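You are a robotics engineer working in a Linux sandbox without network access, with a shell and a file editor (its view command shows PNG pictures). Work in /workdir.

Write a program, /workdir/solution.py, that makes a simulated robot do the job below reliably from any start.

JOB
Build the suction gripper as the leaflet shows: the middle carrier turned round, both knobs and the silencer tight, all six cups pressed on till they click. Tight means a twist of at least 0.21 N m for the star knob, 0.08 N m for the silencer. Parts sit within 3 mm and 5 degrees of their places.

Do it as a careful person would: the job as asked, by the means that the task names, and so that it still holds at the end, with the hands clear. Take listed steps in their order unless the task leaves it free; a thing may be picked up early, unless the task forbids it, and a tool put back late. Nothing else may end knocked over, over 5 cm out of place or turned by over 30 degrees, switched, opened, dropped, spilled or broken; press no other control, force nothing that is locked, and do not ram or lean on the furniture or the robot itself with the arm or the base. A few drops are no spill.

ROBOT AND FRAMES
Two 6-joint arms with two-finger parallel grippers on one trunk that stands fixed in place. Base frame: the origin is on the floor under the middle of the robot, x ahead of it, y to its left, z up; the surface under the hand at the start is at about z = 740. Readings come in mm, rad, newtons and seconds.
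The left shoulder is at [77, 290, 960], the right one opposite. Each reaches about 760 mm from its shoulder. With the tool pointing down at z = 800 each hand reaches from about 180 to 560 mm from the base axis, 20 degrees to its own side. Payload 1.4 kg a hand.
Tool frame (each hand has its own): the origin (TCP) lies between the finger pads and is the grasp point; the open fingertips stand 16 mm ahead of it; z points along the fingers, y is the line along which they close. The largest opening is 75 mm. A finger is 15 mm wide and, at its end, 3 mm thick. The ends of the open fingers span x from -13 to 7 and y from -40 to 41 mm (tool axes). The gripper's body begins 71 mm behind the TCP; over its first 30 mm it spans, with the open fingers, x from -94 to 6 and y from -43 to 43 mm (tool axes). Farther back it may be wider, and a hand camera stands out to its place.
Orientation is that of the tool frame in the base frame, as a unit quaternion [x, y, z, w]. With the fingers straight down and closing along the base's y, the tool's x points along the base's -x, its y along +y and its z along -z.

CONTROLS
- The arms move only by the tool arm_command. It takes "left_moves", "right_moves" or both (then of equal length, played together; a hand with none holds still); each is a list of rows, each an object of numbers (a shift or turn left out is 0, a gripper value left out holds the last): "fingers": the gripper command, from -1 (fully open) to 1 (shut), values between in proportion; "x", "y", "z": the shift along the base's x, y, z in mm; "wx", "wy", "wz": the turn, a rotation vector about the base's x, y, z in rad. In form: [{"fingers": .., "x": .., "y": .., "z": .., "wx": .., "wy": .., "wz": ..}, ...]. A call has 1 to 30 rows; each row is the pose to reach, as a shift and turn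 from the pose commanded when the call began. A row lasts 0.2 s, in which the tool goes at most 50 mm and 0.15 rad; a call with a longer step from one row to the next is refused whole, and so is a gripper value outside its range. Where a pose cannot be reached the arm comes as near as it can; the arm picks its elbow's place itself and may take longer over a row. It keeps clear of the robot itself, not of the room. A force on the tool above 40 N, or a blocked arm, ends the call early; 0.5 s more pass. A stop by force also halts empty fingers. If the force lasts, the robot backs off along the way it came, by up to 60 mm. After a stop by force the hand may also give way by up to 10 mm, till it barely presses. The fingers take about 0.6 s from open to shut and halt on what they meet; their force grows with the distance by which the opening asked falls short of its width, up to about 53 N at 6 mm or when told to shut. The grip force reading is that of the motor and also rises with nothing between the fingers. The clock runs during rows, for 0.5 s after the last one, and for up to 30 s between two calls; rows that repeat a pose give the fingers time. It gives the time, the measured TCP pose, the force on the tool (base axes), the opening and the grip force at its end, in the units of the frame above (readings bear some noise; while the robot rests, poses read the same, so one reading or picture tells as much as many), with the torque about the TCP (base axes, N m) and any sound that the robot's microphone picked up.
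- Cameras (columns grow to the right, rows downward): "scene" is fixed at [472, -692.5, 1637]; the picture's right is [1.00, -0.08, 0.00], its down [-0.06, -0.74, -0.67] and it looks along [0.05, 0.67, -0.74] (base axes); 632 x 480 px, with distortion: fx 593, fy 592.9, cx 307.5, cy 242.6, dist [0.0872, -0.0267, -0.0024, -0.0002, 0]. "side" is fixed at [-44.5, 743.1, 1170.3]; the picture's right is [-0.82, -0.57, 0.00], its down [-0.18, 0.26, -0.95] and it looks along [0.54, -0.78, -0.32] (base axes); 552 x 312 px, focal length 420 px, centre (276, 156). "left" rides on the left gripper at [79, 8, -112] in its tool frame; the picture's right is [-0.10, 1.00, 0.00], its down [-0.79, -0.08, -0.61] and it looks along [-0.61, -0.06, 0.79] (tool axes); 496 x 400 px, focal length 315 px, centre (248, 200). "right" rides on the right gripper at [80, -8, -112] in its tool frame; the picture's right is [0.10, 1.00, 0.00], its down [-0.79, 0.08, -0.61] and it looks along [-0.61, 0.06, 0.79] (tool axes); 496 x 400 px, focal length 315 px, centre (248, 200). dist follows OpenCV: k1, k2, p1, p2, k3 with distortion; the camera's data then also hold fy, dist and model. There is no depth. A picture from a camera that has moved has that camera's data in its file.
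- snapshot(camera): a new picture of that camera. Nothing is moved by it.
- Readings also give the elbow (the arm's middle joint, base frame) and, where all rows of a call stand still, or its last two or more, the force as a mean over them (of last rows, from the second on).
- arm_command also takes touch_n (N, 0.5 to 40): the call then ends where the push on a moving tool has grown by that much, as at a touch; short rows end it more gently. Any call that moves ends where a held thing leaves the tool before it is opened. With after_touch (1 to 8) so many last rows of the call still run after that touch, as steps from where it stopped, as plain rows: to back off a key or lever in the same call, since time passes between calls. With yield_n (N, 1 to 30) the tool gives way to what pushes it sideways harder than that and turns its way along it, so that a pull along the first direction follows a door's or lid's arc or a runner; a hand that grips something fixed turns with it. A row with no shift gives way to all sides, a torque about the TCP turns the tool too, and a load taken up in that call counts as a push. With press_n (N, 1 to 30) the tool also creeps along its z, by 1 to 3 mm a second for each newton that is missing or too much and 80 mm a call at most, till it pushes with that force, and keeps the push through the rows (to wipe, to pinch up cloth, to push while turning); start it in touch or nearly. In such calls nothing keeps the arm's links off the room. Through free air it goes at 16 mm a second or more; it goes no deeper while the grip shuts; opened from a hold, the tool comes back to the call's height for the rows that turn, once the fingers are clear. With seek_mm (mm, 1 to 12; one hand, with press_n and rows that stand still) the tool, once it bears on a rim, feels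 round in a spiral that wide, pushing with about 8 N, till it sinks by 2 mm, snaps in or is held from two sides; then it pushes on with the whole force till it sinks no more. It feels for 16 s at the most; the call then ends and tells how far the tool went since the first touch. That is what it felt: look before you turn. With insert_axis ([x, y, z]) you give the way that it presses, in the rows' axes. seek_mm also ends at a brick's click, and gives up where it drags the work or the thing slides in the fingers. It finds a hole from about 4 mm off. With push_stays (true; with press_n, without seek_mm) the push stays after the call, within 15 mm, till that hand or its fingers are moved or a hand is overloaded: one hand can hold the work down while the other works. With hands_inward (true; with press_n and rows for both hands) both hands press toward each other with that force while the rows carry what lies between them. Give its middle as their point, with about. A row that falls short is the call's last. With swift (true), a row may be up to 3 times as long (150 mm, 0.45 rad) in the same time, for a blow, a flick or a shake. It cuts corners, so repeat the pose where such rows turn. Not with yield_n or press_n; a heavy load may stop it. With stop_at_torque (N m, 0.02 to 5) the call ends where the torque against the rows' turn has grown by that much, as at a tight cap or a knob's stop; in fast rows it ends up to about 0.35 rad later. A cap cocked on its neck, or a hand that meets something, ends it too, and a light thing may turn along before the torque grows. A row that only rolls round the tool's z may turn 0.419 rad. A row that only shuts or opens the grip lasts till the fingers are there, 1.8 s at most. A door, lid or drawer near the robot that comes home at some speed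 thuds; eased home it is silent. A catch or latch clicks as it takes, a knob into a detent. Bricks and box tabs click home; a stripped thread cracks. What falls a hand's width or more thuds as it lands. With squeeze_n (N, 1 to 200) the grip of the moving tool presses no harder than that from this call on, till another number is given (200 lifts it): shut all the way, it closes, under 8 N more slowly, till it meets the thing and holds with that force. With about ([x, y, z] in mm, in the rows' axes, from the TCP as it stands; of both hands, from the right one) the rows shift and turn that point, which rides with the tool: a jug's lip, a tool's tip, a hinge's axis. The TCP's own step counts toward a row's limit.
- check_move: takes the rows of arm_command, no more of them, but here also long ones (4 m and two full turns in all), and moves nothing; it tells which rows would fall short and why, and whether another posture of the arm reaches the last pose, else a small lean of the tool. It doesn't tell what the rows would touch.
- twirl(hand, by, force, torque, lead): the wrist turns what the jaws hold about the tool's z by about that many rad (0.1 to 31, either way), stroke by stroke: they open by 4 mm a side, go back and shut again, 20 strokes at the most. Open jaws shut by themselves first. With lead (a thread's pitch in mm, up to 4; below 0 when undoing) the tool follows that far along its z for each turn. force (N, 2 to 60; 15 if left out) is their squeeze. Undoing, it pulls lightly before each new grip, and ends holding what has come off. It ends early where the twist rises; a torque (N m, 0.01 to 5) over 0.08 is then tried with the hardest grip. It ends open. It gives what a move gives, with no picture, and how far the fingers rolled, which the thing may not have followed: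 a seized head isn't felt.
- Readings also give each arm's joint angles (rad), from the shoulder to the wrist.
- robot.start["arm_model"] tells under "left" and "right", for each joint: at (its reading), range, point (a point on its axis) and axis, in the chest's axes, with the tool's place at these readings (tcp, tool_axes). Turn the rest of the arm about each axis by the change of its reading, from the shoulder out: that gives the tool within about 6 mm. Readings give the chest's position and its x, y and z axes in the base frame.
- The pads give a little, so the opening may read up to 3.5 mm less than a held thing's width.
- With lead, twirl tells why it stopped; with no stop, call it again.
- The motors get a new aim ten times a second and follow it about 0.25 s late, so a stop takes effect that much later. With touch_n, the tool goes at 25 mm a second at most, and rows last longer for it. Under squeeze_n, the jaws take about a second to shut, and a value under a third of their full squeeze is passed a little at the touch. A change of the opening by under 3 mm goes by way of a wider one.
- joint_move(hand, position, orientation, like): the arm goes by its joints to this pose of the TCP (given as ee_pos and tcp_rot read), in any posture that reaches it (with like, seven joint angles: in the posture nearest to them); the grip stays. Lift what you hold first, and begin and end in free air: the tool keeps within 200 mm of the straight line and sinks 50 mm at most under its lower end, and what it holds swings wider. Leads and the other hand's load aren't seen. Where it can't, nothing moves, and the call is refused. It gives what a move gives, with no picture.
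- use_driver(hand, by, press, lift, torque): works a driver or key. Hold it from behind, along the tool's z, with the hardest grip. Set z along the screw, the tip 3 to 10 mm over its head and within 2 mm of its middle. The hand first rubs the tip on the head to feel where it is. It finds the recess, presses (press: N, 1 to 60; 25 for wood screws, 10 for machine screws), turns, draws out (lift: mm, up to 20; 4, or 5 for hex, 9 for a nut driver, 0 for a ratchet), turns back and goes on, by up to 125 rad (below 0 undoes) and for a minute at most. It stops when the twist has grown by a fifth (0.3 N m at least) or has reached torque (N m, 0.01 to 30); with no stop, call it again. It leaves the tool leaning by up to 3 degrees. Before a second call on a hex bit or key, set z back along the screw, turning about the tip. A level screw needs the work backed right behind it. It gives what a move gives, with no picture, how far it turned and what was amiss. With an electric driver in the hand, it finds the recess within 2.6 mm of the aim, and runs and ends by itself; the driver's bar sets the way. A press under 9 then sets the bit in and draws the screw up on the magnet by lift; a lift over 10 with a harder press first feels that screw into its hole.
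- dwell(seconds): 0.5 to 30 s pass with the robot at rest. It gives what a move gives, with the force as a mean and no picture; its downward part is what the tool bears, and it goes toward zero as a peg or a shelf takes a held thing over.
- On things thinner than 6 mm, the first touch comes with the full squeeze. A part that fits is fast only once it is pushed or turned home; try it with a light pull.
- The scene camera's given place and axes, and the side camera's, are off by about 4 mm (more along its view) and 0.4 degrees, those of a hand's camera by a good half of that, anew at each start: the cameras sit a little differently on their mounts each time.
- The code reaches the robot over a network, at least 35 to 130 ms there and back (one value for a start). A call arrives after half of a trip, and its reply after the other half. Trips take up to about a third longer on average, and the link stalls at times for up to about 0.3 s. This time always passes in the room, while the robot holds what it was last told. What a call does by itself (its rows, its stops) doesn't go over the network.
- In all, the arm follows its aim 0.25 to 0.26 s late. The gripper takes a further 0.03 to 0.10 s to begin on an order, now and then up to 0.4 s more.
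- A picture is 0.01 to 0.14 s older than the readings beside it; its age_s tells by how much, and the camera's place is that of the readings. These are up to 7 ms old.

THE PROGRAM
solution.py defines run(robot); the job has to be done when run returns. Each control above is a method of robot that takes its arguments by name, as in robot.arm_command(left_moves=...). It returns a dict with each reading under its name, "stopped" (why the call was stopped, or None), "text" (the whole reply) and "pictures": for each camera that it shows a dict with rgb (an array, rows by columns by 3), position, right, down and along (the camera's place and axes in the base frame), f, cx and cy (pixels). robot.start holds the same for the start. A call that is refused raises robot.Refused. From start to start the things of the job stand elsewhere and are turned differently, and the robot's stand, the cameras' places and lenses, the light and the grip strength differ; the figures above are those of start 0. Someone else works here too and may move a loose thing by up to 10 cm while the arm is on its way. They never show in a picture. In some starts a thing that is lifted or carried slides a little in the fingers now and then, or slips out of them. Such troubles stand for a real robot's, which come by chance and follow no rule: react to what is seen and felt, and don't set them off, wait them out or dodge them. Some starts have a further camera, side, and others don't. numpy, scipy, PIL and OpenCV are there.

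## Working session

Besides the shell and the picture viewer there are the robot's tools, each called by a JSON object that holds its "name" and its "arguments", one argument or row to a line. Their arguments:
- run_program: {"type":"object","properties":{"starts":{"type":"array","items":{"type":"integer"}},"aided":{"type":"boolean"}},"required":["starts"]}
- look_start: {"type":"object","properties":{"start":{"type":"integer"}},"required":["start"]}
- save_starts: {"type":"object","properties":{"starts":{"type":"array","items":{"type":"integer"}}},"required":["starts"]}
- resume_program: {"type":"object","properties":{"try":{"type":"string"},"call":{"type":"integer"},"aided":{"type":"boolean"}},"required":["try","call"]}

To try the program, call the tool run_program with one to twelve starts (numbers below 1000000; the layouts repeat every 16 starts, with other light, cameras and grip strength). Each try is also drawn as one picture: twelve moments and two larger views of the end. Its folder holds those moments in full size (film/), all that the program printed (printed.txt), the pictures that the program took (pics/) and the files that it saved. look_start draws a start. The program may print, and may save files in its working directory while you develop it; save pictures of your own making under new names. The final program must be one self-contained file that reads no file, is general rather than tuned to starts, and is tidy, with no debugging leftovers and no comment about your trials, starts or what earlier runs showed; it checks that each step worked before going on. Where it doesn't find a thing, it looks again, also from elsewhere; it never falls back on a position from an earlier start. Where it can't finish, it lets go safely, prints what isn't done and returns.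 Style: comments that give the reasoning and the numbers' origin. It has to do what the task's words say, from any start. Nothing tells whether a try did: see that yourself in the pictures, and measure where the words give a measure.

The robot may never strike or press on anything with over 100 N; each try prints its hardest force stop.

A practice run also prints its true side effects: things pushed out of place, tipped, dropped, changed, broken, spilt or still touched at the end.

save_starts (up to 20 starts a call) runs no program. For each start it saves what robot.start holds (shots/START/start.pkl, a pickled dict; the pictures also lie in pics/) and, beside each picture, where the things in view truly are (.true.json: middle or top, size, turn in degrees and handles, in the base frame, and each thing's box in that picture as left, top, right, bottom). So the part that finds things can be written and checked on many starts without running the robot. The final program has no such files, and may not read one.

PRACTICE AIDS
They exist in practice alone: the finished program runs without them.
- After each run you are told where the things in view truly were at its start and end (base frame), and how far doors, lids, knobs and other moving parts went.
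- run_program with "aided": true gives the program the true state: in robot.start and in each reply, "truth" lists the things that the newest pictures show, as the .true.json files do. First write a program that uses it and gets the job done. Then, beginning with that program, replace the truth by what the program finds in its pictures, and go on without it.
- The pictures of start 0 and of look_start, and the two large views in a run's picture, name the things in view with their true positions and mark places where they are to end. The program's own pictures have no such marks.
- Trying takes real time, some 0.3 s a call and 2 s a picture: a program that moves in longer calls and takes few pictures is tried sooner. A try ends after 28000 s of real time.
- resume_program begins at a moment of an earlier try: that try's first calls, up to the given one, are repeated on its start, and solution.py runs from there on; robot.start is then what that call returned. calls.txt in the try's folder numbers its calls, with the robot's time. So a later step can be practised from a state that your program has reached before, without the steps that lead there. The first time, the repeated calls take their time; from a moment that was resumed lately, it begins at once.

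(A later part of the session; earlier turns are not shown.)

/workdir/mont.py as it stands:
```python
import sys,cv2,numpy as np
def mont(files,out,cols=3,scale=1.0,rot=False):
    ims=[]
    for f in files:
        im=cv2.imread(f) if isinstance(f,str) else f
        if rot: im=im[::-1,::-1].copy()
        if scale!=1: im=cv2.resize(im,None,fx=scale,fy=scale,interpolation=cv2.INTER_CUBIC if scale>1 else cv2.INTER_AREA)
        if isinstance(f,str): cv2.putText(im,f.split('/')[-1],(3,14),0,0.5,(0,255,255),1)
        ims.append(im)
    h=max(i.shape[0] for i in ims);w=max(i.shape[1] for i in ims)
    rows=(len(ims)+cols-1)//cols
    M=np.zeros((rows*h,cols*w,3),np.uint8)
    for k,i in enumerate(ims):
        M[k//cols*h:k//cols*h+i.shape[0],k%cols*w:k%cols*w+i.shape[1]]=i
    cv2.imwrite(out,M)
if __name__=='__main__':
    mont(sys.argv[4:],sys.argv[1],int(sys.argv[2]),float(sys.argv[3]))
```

```bash
cd /workdir && cat src/z_dev.py; echo -----; cat show.py; echo -----; cat p3.py; echo ----; cat b4.py; echo ---; cat z1.py z2.py
```

```text
# ---------------------------------------------------------------- dev harness
import pickle, base64, time, traceback
np.set_printoptions(precision=1, suppress=True, linewidth=200)
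LOG, CALLS, T0 = [], [0], time.time()
RESUME = None
def shape_name(s):
    return next((k for k, v in globals().items() if v is s), 'ASSEMBLY%d' % len(s.solids) if len(s.solids) > 20 else None)
def note(tag, view=None, items=(), quiet=False, **data):
    e = dict(tag=tag, call=CALLS[0], **data)
    if view is not None:
        e.update(pic=view.call, pose=view.pose, cover=[(shape_name(s) or LAST_OPENING[0], T) for s, T in view.cover],
                 items=[(shape_name(s), f.pose, f.share, f.hits, f.score) for s, f in items])
    LOG.append(e)
    if not quiet:
        def show(k, v):
            if isinstance(v, np.ndarray) and v.shape == (6,) and k in ('gap', 'miss', 'off'): return str(v * [1, 1, 1, 57.3, 57.3, 57.3])
            return '%.2f' % v if isinstance(v, float) else str(np.array(v) if isinstance(v, list) else v)
        LINES.append('%d %s %s %s' % (CALLS[0], tag, ' '.join('(%.2f %d %.2f)' % (f.share, f.hits, f.score) for _, f in items), ' '.join(k + '=' + show(k, v) for k, v in data.items())))
LINES, LAST_OPENING = [], [75]
_init = View.__init__
def _view_init(self, picture, *a, **k):
    _init(self, picture, *a, **k); self.call = picture.get('call')
View.__init__ = _view_init
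class Spy:
    def __init__(self, robot):
        self.robot, self.Refused, self.start = robot, robot.Refused, dict(robot.start)
        if RESUME: self.start.update(RESUME['start'])
        LOG.append(dict(tag='start', call=0, reply={k: v for k, v in self.start.items() if k != 'pictures'}))
    def __getattr__(self, name):
        def call(**kw):
            CALLS[0] += 1
            o = getattr(self.robot, name)(**kw)
            for c, p in o.get('pictures', {}).items():
                p['call'] = (CALLS[0], c)
            for s in ('left', 'right'):
                if s + '_moves' in kw: LAST_OPENING[0] = o[s + '_gripper_width']
            r = dict(o); r['pictures'] = {c: {k: (cv2.imencode('.png', v)[1] if k == 'rgb' else v) for k, v in p.items()} for c, p in o.get('pictures', {}).items()}
            LOG.append(dict(tag='call', call=CALLS[0], name=name, kw=kw, reply=r))
            extra = [l for l in o.get('text', '').split('\n') if l and not l.startswith(('left_', 'right_', 'chest', 'clock')) and 'allow a turn' not in l]
            if name != 'snapshot' and name != 'check_move' and (extra or o.get('stopped')): LINES.append('%d   >> %s | %s' % (CALLS[0], o.get('stopped'), ' | '.join(extra)))
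            return o
        return call
def checkpoint(job, tag):
    th = job.bench.things
    def plain(o, skip): return {k: v for k, v in vars(o).items() if k not in skip}
    state = dict(start={k: job.robot.start[k] for k in ('arm_model', 'chest position')}, base=job.bench.base, call=CALLS[0],
                 things=[(KINDS.index(t.kind), plain(t, ('kind', 'shape'))) for t in th],
                 slots=[th.index(s.thing) if s.thing else None for s in job.slots],
                 arms=[(plain(a, ('robot', 'links', 'load', 'reply')), th.index(a.load) if a.load else None) for a in job.arms])
    LOG.append(dict(tag='checkpoint', name=tag, call=CALLS[0], state=pickle.dumps(state)))
    LINES.append('%d == %s  (%.0f s)' % (CALLS[0], tag, time.time() - T0))
def restored(robot):
    job = Job(robot)
    job.bench.base = RESUME['base']; th = job.bench.things; CALLS[0] = RESUME['call']
    for k, d in RESUME['things']:
        th.append(Thing(KINDS[k], None)); vars(th[-1]).update(d)
    for s, i in zip(job.slots, RESUME['slots']): s.thing = None if i is None else th[i]
    for s in job.slots:
        if s.thing: job.bench.add(s)
    for a, (d, i) in zip(job.arms, RESUME['arms']):
        d['aim'] = d['aim'] - d.pop('bias', 0); vars(a).update(d); a.load = None if i is None else th[i]
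    return job
_run = globals().get('run')
def run(robot):
    if RESUME and 'left_ee_pos' not in robot.start: robot.start.update(RESUME['reply'])
    try: body(Spy(robot))
    except Exception: LINES.append(traceback.format_exc()); print(LINES[-1][-900:])
    finally:
        pickle.dump(LOG, open('log.pkl', 'wb')); open('lines.txt', 'w').write('\n'.join(LINES) + '\n')
        print('calls', CALLS[0], 'real %.0f s' % (time.time() - T0))
def body(robot): _run(robot)
def tru(arm, name, near=None):
    ts = [t for t in arm.reply.get('truth', []) if t['name'] == name]
    near = arm.pose()[:3, 3] if near is None else near
    t = min(ts, key=lambda t: norm(near - t['centre']), default=None)
    return t and '%s yaw %d tilt %d' % (t['centre'], t['yaw'], t['tilt'])
def feel(arm, tag, name):
    r, s = arm.reply, arm.side
    note(tag, t=r['clock'], p=arm.pose()[:3, 3], head=heading_of(arm.pose()) / DEG, lag=(arm.aim - arm.q) * 1e3, F=r[s + '_ft_force'], M=str(r[s + '_ft_torque']), w=arm.opening, true=tru(arm, name))
TRUE_BASE = flat(500, 30, 800)
def cheat(job):
    """line_up with the hold corrected along the ray by the true state."""
    def line_up(arm, goal):
        view = arm.look(); rep = LOG[-1]['reply']; keep = arm.hold
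        job.in_hand(arm, view); base = job.sight_base(arm, view); kind = arm.load.kind
        if kind.round:
            fit = view.search(kind.shape, [arm.pose() @ keep], 4., trust(3, (.2, .2, 20 if kind is KNOBS else .2)), slack=1); arm.hold = inv(arm.pose()) @ fit.pose
            mid = apply(fit.pose, kind.shape.middle); ts = [apply(base @ inv(TRUE_BASE), t['centre']) for t in rep['truth'] if t['name'] == kind.name]
            if ts:
                t = min(ts, key=lambda t: norm(t - mid)); ray = (mid - view.pose[:3, 3]) / norm(mid - view.pose[:3, 3]); d = (t - mid) @ ray
                note('cheat', along=d, perp=t - mid - d * ray)
                arm.hold = inv(arm.pose()) @ moved(fit.pose, d * ray)
        seat = base @ goal
        if kind.round: seat = seat @ flat(0, 0, 0, yaw_of(inv(seat) @ arm.pose() @ arm.hold))
        note('off', off=gap(arm.pose() @ arm.hold, seat))
        return seat @ inv(arm.hold)
    job.line_up = line_up
-----
"""show.py run call call ... : overlays of the fits noted for those picture calls"""
from dv import *
_b=Bench()
for _s in leaflet_slots(): _b.add(_s);globals()['ASSEMBLY%d'%len(_b.assembly.solids)]=_b.assembly
for _o,_n in zip((26,35,44,47),[k for k in globals() if k.startswith('ASSEMBLY')]): globals()['OLD%d'%_o]=globals()[_n]
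def load(run):
    L=pickle.load(open(f'/workdir/runs/{run}/log.pkl','rb'))
    if run[:3]<='008':
        for e in L:
            if 'items' in e: e['items']=[((i[0] or '').replace('ASSEMBLY','OLD'),)+i[1:] for i in e['items']]
    return L
def picture(L,call):
    e=[e for e in L if e['tag']=='call' and e['call']==call][0];c,p=list(e['reply']['pictures'].items())[0]
    p=dict(p);p['rgb']=cv2.imdecode(p['rgb'],1);return p
def view_of(L,call):
    notes=[e for e in L if e.get('pic') and e['pic'][0]==call];p=picture(L,call)
    if not notes: return View(p),[]
    n=notes[0];cover=[(globals()[s] if isinstance(s,str) else gripper(s)[0],T) for s,T in n['cover']]
    return View(p,n['pose'],cover),[(globals()[i[0]],i[1]) for n in notes for i in n['items'] if i[0] in globals()]
if __name__=='__main__':
    raw='-r' in sys.argv;a=[x for x in sys.argv[1:] if x!='-r']
    L=load(a[0]);ims=[];s=2 if len(a)<4 else 1.3
    for c in map(int,a[1:]):
        v,items=view_of(L,c)
        im=draw(v,[] if raw else [(sh,T,[o for o in items if o[1] is not T]) for sh,T in items],s)
        if v.size[0]==496: im=im[::-1,::-1].copy() if False else im
        cv2.putText(im,str(c),(3,16),0,.6,(0,255,255),2);ims.append(im)
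    mont(ims,'v/a.png',2 if len(ims) in(2,4) else min(3,len(ims)))
-----
import dv
from p2 import *
dv.note=lambda *a,**k:None
for st in map(int,sys.argv[1:]):
    arms,b=layout(st);P=Planner(b,arms);print('layout',st)
    for slot in leaflet_slots():
        out=[];t0=time.time()
        for leg in range(3):
            p=P.plan(slot,[t for t in b.things if t.kind is slot.kind and t.state=='loose'])
            if not p: out.append('NONE');break
            a,t,g,spot=p
            out.append('%s h%d l%d s%d a%d'%(a.side[0],wrap(g.heading+yaw_of(t.pose))/DEG,round(g.lean/DEG),round(np.arcsin(g.closing[2,1])/DEG),g.along))
            if spot is None:
                c,goal=P.ending(a,slot,inv(g.holding),b.points(t));T=b.base@goal@inv(inv(g.holding))
                out.append('end %.1f h%d'%(c,heading_of(T)/DEG))
                if slot.twist: out.append(str(np.array(P.sweep(a,T,(b.base@goal)[:3,3],slot.kind,b.points(t)))/DEG))
                t.pose=b.base@goal;t.state='mounted';break
            t.pose=spot;out.append('-> %d %d %d'%(*spot[:2,3],yaw_of(spot)/DEG))
        print('  ',slot.name,'|',' '.join(out),'| %.0fs'%(time.time()-t0))
----
def peck(job,arm,slot,N,sunk):
    cost,goal=job.planner.ending(arm,slot,arm.hold,job.bench.points())
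    job.travel(arm,moved(job.bench.base@goal@inv(arm.hold),UP*(slot.rise+22)));checkpoint(job,'above '+slot.name);T=job.line_up(arm,goal)
    for k in range(3):
        q=arm.joints(moved(T,UP*slot.rise));arm.go(arm.pose(q-[0,.012,0,0,0,0]),step=4.)
        T=job.line_up(arm,goal);touching,tip=moved(T,UP*slot.rise),arm.hold[:3,3]
        arm.trim(touching,tip,False);feel(arm,'trimmed',N)
        d=arm.dip(touching,tip,6.);feel(arm,'dipped %.1f'%d,N);note('miss',miss=gap(arm.pose()@arm.hold,touching@arm.hold))
        arm.bear(moved(touching,-UP*6),tip,4,0);d=gap(touching,arm.pose())[2];feel(arm,'bear %.1f'%d,N)
        arm.relax();T=job.line_up(arm,goal)
        if gap(arm.pose(),T)[2]<slot.rise-sunk: return T,goal
        arm.go(moved(T,UP*(slot.rise+12)),step=5.)
    raise Setback('no')
def body(robot):
    job=restored(robot);cheat(job);slot=job.slots[4];arm=job.arms[1];N='star knob'
    arm.hold=inv(arm.pose())@nudge(arm.pose()@arm.hold,np.r_[0,0,0,2.4*DEG,2*DEG,0])
    T,goal=peck(job,arm,slot,N,3.5);slot.thing=arm.load;job.release(arm,'mounted');job.bench.add(slot)
    for slot in (job.slots[9],job.slots[11]):
        N=slot.kind.name;arm=job.fetch(slot)
        T,goal=peck(job,arm,slot,N,0.5);tip=arm.hold[:3,3]
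        for f in (6,10,14,18,22,26):
            arm.bear(T,tip,f,rows=3);feel(arm,'bear %d'%f,N);note('keys',k=str([k for k in arm.reply if 'left' not in k and 'right' not in k]),mean=arm.reply.get('right_mean force'))
            if 'click' in arm.reply['text']: break
        arm.relax();job.line_up(arm,goal);feel(arm,'relaxed',N)
        slot.thing=arm.load;job.release(arm,'mounted');job.bench.add(slot);arm.look();feel(arm,'left',N)
    slot=job.slots[6];N='silencer';arm=job.fetch(slot)
    T,goal=peck(job,arm,slot,N,1.0);tip=arm.hold[:3,3];checkpoint(job,'on silencer')
    axis=(T@arm.hold)[:3,3];pts=job.bench.points();lo,hi=job.planner.sweep(arm,T,axis,slot.kind,pts[pts[:,2]>axis[2]+1.5]);note('sweep',lo=lo/DEG,hi=hi/DEG)
    T=moved(T,UP*gap(arm.pose(),T)[2]);now=0.
    for k in range(45):
        path=[arm.joints(turned(T,axis,a)) for a in np.linspace(now,lo,int((now-lo)/.1)+2)[1:]]
        aims,end=arm.leading(path);aims=[a+(3 if k<2 else 0)*arm.giving(q,tip) for a,q in zip(aims,path)]
        arm.play(aims+aims[-1:],squeeze_n=15)
        if k%3==0 or k<4: arm.look()
        feel(arm,'turned',N)
        if arm.reply[arm.side+'_ft_torque'][2]>.2: break
        arm.relax();arm.play([arm.aim],34)
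        T=moved(T,-UP*(hi-lo)/6.28*.9);now=hi;arm.follow([arm.joints(turned(T,axis,a)) for a in lo+(hi-lo)*eased((hi-lo)/.17)])
        arm.play([arm.aim],0)
        if arm.opening<18: raise Setback('lost')
    checkpoint(job,'tight');arm.look()
    for sq in(15,30,200):
        arm.relax();arm.play([arm.aim],34);arm.follow([arm.joints(turned(T,axis,.2))]);arm.play([arm.aim],0,squeeze_n=sq);U=arm.pose()
        for k in range(1,8):
            arm.play([arm.joints(turned(U,axis,-.025*k))]*2);feel(arm,'more %d %d'%(sq,k),N)
    arm.relax();arm.play([arm.aim]*3,34);feel(arm,'open',N);job.sight_base(arm,arm.look())
    arm.go(moved(arm.pose(),UP*30));feel(arm,'up',N)
---
from show import *
# z1.py run call x0 y0 w h scale [gamma]
L=load(sys.argv[1]);c=int(sys.argv[2]);x0,y0,w,h,s=map(int,sys.argv[3:8]);g=float(sys.argv[8]) if len(sys.argv)>8 else 1
v,items=view_of(L,c)
raw=cv2.resize((255*(v.rgb[:,:,::-1]/255)**g).astype(np.uint8),None,fx=s,fy=s,interpolation=cv2.INTER_CUBIC)
im=draw(v,[(sh,T,[o for o in items if o[1] is not T]) for sh,T in items],s,raw.copy())
cv2.imwrite('v/a.png',np.hstack([a[y0*s:(y0+h)*s,x0*s:(x0+w)*s] for a in (raw,im)]))
from show import *
# z2.py scale half gamma run:call ... : zooms on the first fitted item
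s,h,g=int(sys.argv[1]),int(sys.argv[2]),float(sys.argv[3]);cols=[];Ls={}
for a in sys.argv[4:]:
    run,c=a.split(':');L=Ls.setdefault(run,None) or load(run);Ls[run]=L;v,items=view_of(L,int(c));sh,T=items[0]
    if os.environ.get('REFIT'): T=v.search(sh,[T],4.,trust(3,(1,1,10)),slack=1).pose
    u,w=np.clip(v.project(apply(T,sh.middle)),h,v.size-h).astype(int)
    raw=cv2.resize((255*(v.rgb[:,:,::-1]/255)**g).astype(np.uint8),None,fx=s,fy=s,interpolation=cv2.INTER_CUBIC)
    im=draw(v,[(sh,T,[])],s,raw.copy())
    cols.append(np.vstack([x[(w-h)*s:(w+h)*s,(u-h)*s:(u+h)*s][::-1,::-1] for x in(raw,im)]))
cv2.imwrite('v/a.png',np.hstack(cols))
```

View /workdir/start0/pics/000_scene.png

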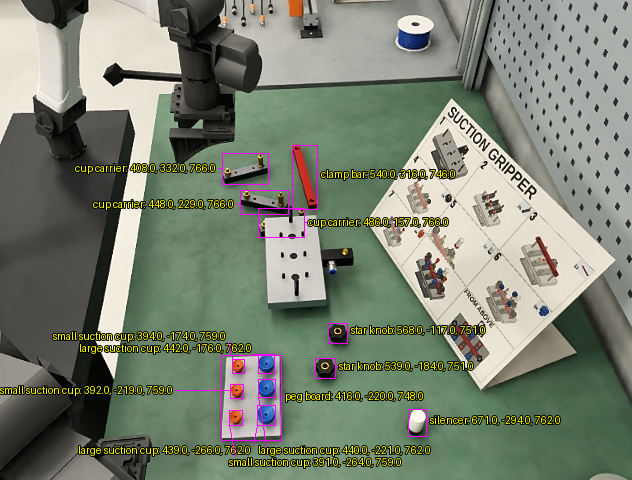

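```bash
cd /workdir && ls runs && cat dv.py p2.py && cat runs/014*/lines.txt | cut -c1-220 | head -120
```

```text
002_start0
003_start0
004_start0
004_start1
004_start2
005_start0
006_start0
006_start1
007_start0
007_start2
008_start0
008_start2
008_start9
009_start9
010_start9
011_start9
012_start9
013_start9
014_start9
import pickle,json,glob,time,sys,os
for f in sorted(x[:-3] for x in os.listdir('/workdir/src') if x[0]=='m'): exec(open(f'/workdir/src/{f}.py').read())
from mont import mont
np.set_printoptions(precision=1,suppress=True,linewidth=200)
def draw(view,items,s=2,im=None):
    im=cv2.resize(view.rgb[:,:,::-1],None,fx=s,fy=s,interpolation=cv2.INTER_CUBIC) if im is None else im
    for shape,T,others in items:
        X,D=view.outline(shape,T,others)
        if not len(X): continue
        uv,n=view.normals(T,X,D);off,mag=view.nearest_edges(uv,n,1.5)
        for p,o,m in zip(uv,off,mag):
            cv2.circle(im,tuple(np.round(((p+.5)*s-.5)*8).astype(int)),3,(0,255,255) if m>0 and abs(o)<.8 else (255,0,255),-1,cv2.LINE_AA,3)
    return im
def truth(st):
    th={}
    for f in glob.glob(f'/workdir/shots/{st}/pics/*true.json'):
        j=json.load(open(f))
        for t in (j if isinstance(j,list) else j['things']): th[t['name'],tuple(t['centre'])]=t
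    return list(th.values())
def classes(v):
    im=np.zeros_like(v.rgb)+np.uint8([0,110,0])
    for c,k in dict(pale=(255,255,255),dark=(0,0,0),blue=(255,0,0),orange=(0,140,255),red=(0,0,255),brass=(0,255,255)).items(): im[v.mask(c)]=k
    return im
from dv import *
class R: pass
note=lambda *a,**k:None
def layout(st):
    r=R();r.start=pickle.load(open(f'shots/{st}/start.pkl','rb'));arms=[Arm(r,s) for s in('left','right')]
    b=Bench();b.base=flat(502,28,PLATE)
    for t in truth(st):
        for k in KINDS:
            if t['name']==k.name and not any(norm(u.pose[:2,3]-t['centre'][:2])<5 for u in b.things): b.things.append(Thing(k,flat(*t['centre'][:2],k.level,t['yaw']*DEG)))
    return arms,b
if __name__=='__main__':
  G={k:grasps(k) for k in KINDS}
  for st in map(int,sys.argv[1:]):
    arms,b=layout(st);t0=time.time();print('layout',st)
    for t in sorted(b.things,key=lambda t:t.kind.name):
        if 'suction' in t.kind.name: continue
        pts=b.points(t);best=(np.inf,)
        for g in G[t.kind]:
            if g.cost>best[0]: break
            for a in arms:
                T=t.pose@g.closing;c=g.cost+a.strain(T)
                if c<best[0]: c+=a.strain(backed(T,HOVER))+a.strain(moved(T,UP*20))
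                if c<best[0]: c+=b.crowding(T,t.kind,pts)
                if c<best[0]: best=(c,a.side,round(wrap(g.heading+yaw_of(t.pose))/DEG),round(g.lean/DEG),round(np.arcsin(g.closing[2,1])/DEG),(g.closing@[0,0,8,1])[0].round(),round(b.room(T,t.kind.width+14,pts,20),1))
        print('  ',t.kind.name,t.pose[:2,3],round(yaw_of(t.pose)/DEG),round(best[0],1),*best[1:])
    print('  time',time.time()-t0)
196 == above right knob  (6 s)
197 in hand (0.72 157 0.46) gap=[ 1.3  0.1 -0.5  2.8 -0.1 -0.3]
197 base (0.76 1507 0.00) gap=[ 1.   2.5 -2.5 -0.  -0.4  0.3]
197 cheat  along=-2.35 perp=[-0.8 -0.  -0.9]
197 off  off=[-7.5 -4.9 35.7 -0.6  0.7 -0. ]
199 in hand (0.74 163 0.47) gap=[-1.5 -0.5  2.3  2.6 -0.2  0.9]
199 base (0.76 1467 0.00) gap=[ 0.7  2.9 -3.  -0.  -0.3  0.3]
199 cheat  along=-2.84 perp=[-0.7 -0.2 -0.8]
199 off  off=[-0.3 -0.7 16.7 -0.1 -0.5 -0. ]
202 trimmed  t=375.30 p=[501.4 -55.  858.6] head=28.67 lag=[ 1.6 13.9  2.3  5.4  8.   5.2] F=[-1.9 -0.7  0.1] M=[0.01, -0.08, 0.0] w=28.70 true=[500.0, -60.0, 852.0] yaw -1 tilt 4
203 dipped 0.5  t=377.10 p=[500.9 -55.4 857. ] head=28.69 lag=[ 1.7 29.8  0.7  3.9  1.4  2.1] F=[ 1.4 -0.1  2.2] M=[-0.06, 0.11, 0.0] w=28.70 true=[499.0, -61.0, 851.0] yaw -1 tilt 4
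203 miss  miss=[-0.5 -0.5 -0.5 -0.1 -0.3  0.1]
204 bear 5.4  t=379.80 p=[501.5 -55.8 852.1] head=28.28 lag=[ 1.1 42.3 28.3 15.   8.4  0.1] F=[4.1 3.1 8.2] M=[0.2, -0.01, 0.01] w=28.70 true=[500.0, -60.0, 846.0] yaw -1 tilt 0
206 in hand (0.69 151 0.44) gap=[-1.9  0.1  2.5  0.5 -1.3  1.5]
206 base (0.74 1392 0.00) gap=[ 1.3  1.6 -2.6 -0.1 -0.4  0.2]
206 cheat  along=-1.84 perp=[-0.9  0.2 -0.8]
206 off  off=[ 0.8  0.1  7.6  0.4 -0.   0. ]
209 plan  direct=2.71 take=[5.1 2.1] final=0.00
209 plan  side=right at=[ 450.8 -238.2] lean=15.00 tilt=0.00 spot=False
211 sight (0.86 180 0.84) gap=[ 2.  -3.9 -2.2 -0.4  0.4 -4.4]
213 sight (0.78 218 0.77) gap=[-0.5  2.4 -1.1 -0.   0.1  1.4]
215 grip  width=25.00 force=51.10 miss=[ 2.2 -0.4  1.2  0.3 -0.2 -0.1]
217 in hand (0.75 189 0.74) gap=[-0.6  0.3  0.6 -0.8 -0.5  0.3]
218 == above right large cup  (50 s)
219 in hand (0.81 208 0.81) gap=[ 0.8 -0.1 -1.  -0.2  0.7  0.1]
219 base (0.75 1158 0.00) gap=[ 0.6  2.5 -3.   0.  -0.4  0.4]
219 cheat  along=0.56 perp=[-0.6 -0.6 -0.9]
219 off  off=[ 0.4 -1.8 32.3 -0.1  0.3 -0. ]
221 in hand (0.84 217 0.84) gap=[ 0.8  0.2 -0.7 -0.4  0.7  0.3]
221 base (0.70 1066 0.00) gap=[ 0.9  3.  -1.6  0.1 -0.3  0.4]
221 cheat  along=1.06 perp=[ 0.1 -0.7 -0.4]
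221 off  off=[ 1.   0.3 12.8  0.2 -0.5  0. ]
221 trimmed  t=414.30 p=[460.7 -17.2 861.7] head=34.60 lag=[  3.4 -15.5   8.9 -10.3  -7.6  -8.4] F=[7.5 4.7 0.2] M=[-0.04, 0.09, -0.03] w=25.50 true=[462.0, -21.0, 850.0] yaw -128 tilt 1
222 dipped 5.3  t=418.00 p=[460.  -18.6 851.1] head=34.58 lag=[ 2.9 15.8  9.8 -4.8 -3.7 -3.1] F=[0.4 0.4 0.5] M=[-0.06, 0.05, 0.01] w=25.50 true=[460.0, -21.0, 841.0] yaw -128 tilt 0
222 miss  miss=[-0.1 -1.4 -5.3 -0.4  0.5 -0. ]
223   >> None | heard: snap
223 bear 8.5  t=420.70 p=[459.3 -17.8 847.8] head=34.67 lag=[ 0.5 33.8 23.2 -0.2  6.4 -2.5] F=[2.7 1.1 7.8] M=[-0.05, 0.19, 0.05] w=25.50 true=[461.0, -21.0, 838.0] yaw -128 tilt 0
225 in hand (0.84 219 0.84) gap=[ 1.1  0.  -1.6 -0.5  0.5  0.2]
225 base (0.66 894 0.00) gap=[ 0.6  2.5 -2.1  0.1 -0.6  0.3]
225 cheat  along=1.50 perp=[-0.1 -0.1 -0.2]
225 off  off=[ 0.  -0.3  0.6 -0.2  0.4 -0. ]
226 bear 6  t=424.50 p=[458.8 -18.1 847.3] head=34.67 lag=[ 1.9 48.  39.   5.   0.8 -4.2] F=[ 4.8  2.5 10.6] M=[-0.06, 0.26, 0.01] w=25.50 true=[461.0, -21.0, 838.0] yaw -128 tilt 0
226 keys  k=['stopped', 'text', 'clock', 'chest position', 'chest axes', 'truth', 'pictures'] mean=[ 5.7  3.4 11.2]
227 bear 10  t=426.10 p=[458.6 -18.8 846.9] head=34.67 lag=[ 2.8 74.2 46.8 32.5  1.8 -7.6] F=[ 3.2  1.3 12.6] M=[-0.05, 0.16, -0.02] w=25.50 true=[461.0, -21.0, 838.0] yaw -128 tilt 0
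227 keys  k=['stopped', 'text', 'clock', 'chest position', 'chest axes', 'truth', 'pictures'] mean=[ 2.4  1.9 13.1]
228 bear 14  t=427.80 p=[458.  -18.6 846. ] head=34.71 lag=[ 2.7 99.  55.2 48.   5.2 -9. ] F=[ 1.8  0.9 16. ] M=[-0.05, 0.15, 0.0] w=25.50 true=[461.0, -21.0, 838.0] yaw -128 tilt 0
228 keys  k=['stopped', 'text', 'clock', 'chest position', 'chest axes', 'truth', 'pictures'] mean=[ 1.2  0.3 16.2]
229 bear 18  t=429.40 p=[457.6 -19.  845.6] head=34.68 lag=[  2.2 122.6  67.7  58.    8.2  -9.3] F=[-1.5 -1.1 19.7] M=[-0.01, 0.04, 0.0] w=25.50 true=[461.0, -21.0, 838.0] yaw -128 tilt 0
229 keys  k=['stopped', 'text', 'clock', 'chest position', 'chest axes', 'truth', 'pictures'] mean=[-1.  -1.  19.5]
230 bear 22  t=431.10 p=[456.2 -20.  844.2] head=34.67 lag=[  2.3 143.4  82.2  62.3  12.3  -9.6] F=[-2.1 -1.3 22.1] M=[0.15, -0.06, 0.02] w=25.50 true=[461.0, -21.0, 838.0] yaw -128 tilt 0
230 keys  k=['stopped', 'text', 'clock', 'chest position', 'chest axes', 'truth', 'pictures'] mean=[-1.5 -1.6 22.8]
231 bear 26  t=432.80 p=[454.7 -21.1 840.2] head=34.76 lag=[  2.2 160.4  92.7  72.8  15.  -11.4] F=[ 0.4  0.3 26.8] M=[0.15, -0.13, 0.06] w=25.50 true=[461.0, -21.0, 838.0] yaw -128 tilt 0
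231 keys  k=['stopped', 'text', 'clock', 'chest position', 'chest axes', 'truth', 'pictures'] mean=[ 0.1 -0.7 26.4]
233 in hand (0.86 222 0.86) gap=[ 1.  -0.1 -1.3  0.1  0.8 -0.1]
233 base (0.66 906 0.00) gap=[ 1.3  1.3 -3.   0.  -0.4  0.3]
233 cheat  along=1.06 perp=[-0.  -0.2 -0.2]
233 off  off=[ 0.  -0.2  0.6  0.   0.   0. ]
233 relaxed  t=434.20 p=[460.4 -19.  848. ] head=34.60 lag=[ 3.1 10.9  9.5  7.3  0.2 -0.8] F=[-5.5 -3.   1.6] M=[0.06, -0.04, -0.02] w=25.50 true=[461.0, -21.0, 838.0] yaw -128 tilt 0
237 left  t=440.10 p=[449.5 -25.7 889.6] head=34.83 lag=[  4.2 -21.1  -7.9  10.   -0.7  -1.5] F=[-2.6 -2.6 -3.2] M=[0.02, -0.1, -0.01] w=41.60 true=[461.0, -21.0, 838.0] yaw -128 tilt 0
237 plan  direct=6.05 take=[6.7 4.6] final=0.00
237 plan  side=right at=[ 410.7 -215.4] lean=30.00 tilt=0.00 spot=False
239 sight (0.91 162 0.76) gap=[ 2.1 -3.6 -1.3 -0.1  0.1  6.7]
241 sight (0.80 184 0.65) gap=[ 0.3  0.  -0.5 -0.1 -0.1 -0.3]
243 grip  width=17.30 force=50.70 miss=[ 0.6 -0.  -0.7  0.1 -0.1  0.2]
245 in hand (0.50 98 0.30) gap=[ 0.4 -0.1  0.2  0.7 -1.  -0.3]
246 == above middle small cup  (106 s)
247 in hand (0.57 113 0.47) gap=[ 0.3  0.2 -0.5 -0.9  0.1  0.4]
247 base (0.73 1464 0.00) gap=[ 0.6  3.  -1.6  0.1 -0.1  0.3]
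247 cheat  along=-0.25 perp=[ 0.4 -0.4 -0. ]
247 off  off=[-1.4 -5.6 31.   0.1 -0.   0. ]
249 in hand (0.57 111 0.46) gap=[ 0.   0.   0.  -0.7  0.1  0.4]
249 base (0.70 1489 0.00) gap=[ 0.5  2.7 -1.7  0.  -0.   0.3]
249 cheat  along=-0.63 perp=[ 0.4 -0.3  0.1]
249 off  off=[-0.4 -1.7  9.9  0.1  0.   0. ]
253 trimmed  t=473.60 p=[458.9  32.4 869. ] head=39.01 lag=[ 0.7 12.4  8.4 -5.8 -7.5 -2.9] F=[-4.3 -3.2  0.7] M=[0.0, 0.02, 0.02] w=17.30 true=[461.0, 30.0, 861.0] yaw -73 tilt 1
254 dipped 4.1  t=475.40 p=[458.5  31.9 863.5] head=38.99 lag=[ 1.3 22.1  1.9 -0.  -3.7 -2.1] F=[-1.5 -1.7  1.6] M=[-0.02, 0.08, -0.01] w=17.30 true=[461.0, 30.0, 856.0] yaw -73 tilt 2
254 miss  miss=[-0.7 -0.4 -4.1 -0.2  0.1 -0.2]
255   >> None | heard: snap
255 bear 7.0  t=478.10 p=[458.4  31.1 860.7] head=39.03 lag=[-1.2 38.  35.9 28.9  4.1  5. ] F=[0.2 0.4 6.9] M=[0.01, -0.08, -0.08] w=17.30 true=[461.0, 30.0, 854.0] yaw -73 tilt 2
257 in hand (0.64 137 0.51) gap=[ 1.7 -0.1 -2.2 -0.5  0.9  0.4]
257 base (0.51 1096 0.00) gap=[ 0.8  2.  -0.8  0.  -0.2  0.2]
257 cheat  along=1.60 perp=[ 0.  -0.3 -0.3]
257 off  off=[ 0.9  0.2  2.3 -0.3  0.3 -0. ]
258 bear 6  t=481.90 p=[458.5  30.2 860.2] head=39.17 lag=[ 1.9 47.7 50.5 37.8 -3.6 -3.2] F=[ 1.6  2.3 10.2] M=[-0.13, -0.13, -0.02] w=17.70 true=[461.0, 30.0, 854.0] yaw -73 tilt 0
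258 keys  k=['stopped', 'text', 'clock', 'chest position', 'chest axes', 'truth', 'pictures'] mean=[ 1.4  1.6 10.8]
259 bear 10  t=483.50 p=[457.5  30.4 859.3] head=39.23 lag=[-0.2 77.4 54.7 80.8 -3.  -5. ] F=[ 2.4  0.9 14.4] M=[-0.2, 0.08, 0.03] w=17.70 true=[461.0, 29.0, 854.0] yaw -73 tilt 0
259 keys  k=['stopped', 'text', 'clock', 'chest position', 'chest axes', 'truth', 'pictures'] mean=[ 3.2  2.1 13.7]
260 bear 14  t=485.20 p=[457.2  29.3 858.5] head=39.23 lag=[ -1.6 100.1  73.8 106.8  -1.6  -5.9] F=[ 2.1  1.1 16. ] M=[-0.16, 0.06, -0.01] w=17.70 true=[461.0, 30.0, 854.0] yaw -73 tilt 0
260 keys  k=['stopped', 'text', 'clock', 'chest position', 'chest axes', 'truth', 'pictures'] mean=[ 2.8  2.1 16.7]
261 bear 18  t=486.80 p=[455.7  28.3 857.2] head=39.17 lag=[ -0.9 128.9  79.6 143.4  -2.5  -5.6] F=[-0.5  0.2 18.6] M=[-0.17, -0.02, 0.04] w=17.70 true=[461.0, 30.0, 854.0] yaw -73 tilt 0
261 keys  k=['stopped', 'text', 'clock', 'chest position', 'chest axes', 'truth', 'pictures'] mean=[-0.2 -0.2 18.9]
262 bear 22  t=488.50 p=[454.6  26.3 854.5] head=39.09 lag=[ -0.8 151.4  92.8 172.   -0.   -4.8] F=[ 0.   0.4 23.4] M=[-0.14, -0.08, 0.01] w=17.70 true=[461.0, 30.0, 854.0] yaw -73 tilt 0
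262 keys  k=['stopped', 'text', 'clock', 'chest position', 'chest axes', 'truth', 'pictures'] mean=[ 0.6  0.8 23.2]
263 bear 26  t=490.20 p=[453.8  25.1 849.3] head=39.06 lag=[  1.  164.6 112.6 200.3   0.1  -5.3] F=[ 1.5  2.6 25.9] M=[-0.05, -0.23, -0.02] w=17.70 true=[461.0, 30.0, 854.0] yaw -73 tilt 0
263 keys  k=['stopped', 'text', 'clock', 'chest position', 'chest axes', 'truth', 'pictures'] mean=[ 1.2  1.1 25.8]
265 in hand (0.63 138 0.51) gap=[ 1.3 -0.  -2.  -0.5  0.1  0.3]
265 base (0.66 1405 0.00) gap=[ 0.3  2.3 -1.5  0.   0.   0.2]
265 cheat  along=2.61 perp=[0.2 0.1 0.4]
265 off  off=[-0.2 -0.2  0.6 -0.2 -0.2  0. ]
265 relaxed  t=491.60 p=[458.6  31.7 861.4] head=39.18 lag=[-2.8 17.3  6.7 16.8 -3.1  2.9] F=[0.1 0.3 2.8] M=[-0.13, -0.02, -0.01] w=17.70 true=[461.0, 30.0, 854.0] yaw -73 tilt 0
269 left  t=497.50 p=[444.9  18.6 901.3] head=39.17 lag=[ -2.1 -21.5  17.   10.3  -2.9   1.4] F=[ 4.1  3.5 -1. ] M=[0.01, -0.09, -0.01] w=32.80 true=[461.0, 30.0, 854.0] yaw -73 tilt 0
269 plan  direct=inf take=[inf 0.2] final=4.45
269 plan  side=right at=[ 610.9 -162.5] lean=30.00 tilt=0.00 spot=[ 370. -120.]
271 sight (0.96 158 0.94) gap=[ 4.9 -0.3 -5.6 -0.1 -0.3 -6.1]
273 sight (0.84 178 0.75) gap=[-0.8  0.4  0.9  0.2 -0.1  0.4]
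275 grip  width=20.60 force=50.60 miss=[ 1.1 -0.1  0.9 -0.3 -0.3  0.2]
277 in hand (0.88 156 0.68) gap=[ 0.9  0.  -1.4  0.3  3.6 -0.1]
279 in hand (0.88 158 0.69) gap=[-0.   0.   0.1 -0.  -0.   0. ]
280 down  miss=[-0.9 -1.1 -2.3  0.2  0.1 -0.4]
283 plan  direct=4.45 take=[0. 0.] final=4.45
283 plan  side=left at=[ 369.2 -121.1] lean=30.00 tilt=0.00 spot=False
286 sight (0.93 154 0.82) gap=[-2.2 -8.   0.2 -0.5  0.1 -2.4]
288 sight (0.83 174 0.74) gap=[-0.1  0.5  2.  -0.2  0.1 -0.7]
290 grip  width=20.50 force=50.60 miss=[ 1.8 -0.4  2.1 -0.3 -0.3  0.2]
292 in hand (0.84 145 0.65) gap=[-0.1 -0.3  1.1 -0.2  1.4  0.3]
293 == above silencer  (181 s)
294 in hand (0.85 146 0.63) gap=[ 1.1 -0.  -1.6  0.4  1.8 -0.5]
294 base (0.77 902 0.00) gap=[ 6.2 -2.7  2.1 -0.1 -0.1  0.2]
294 cheat  along=-3.97 perp=[0.1 0.1 0. ]
294 off  off=[-10.6   5.1  29.4   0.4  -0.1   0. ]
```

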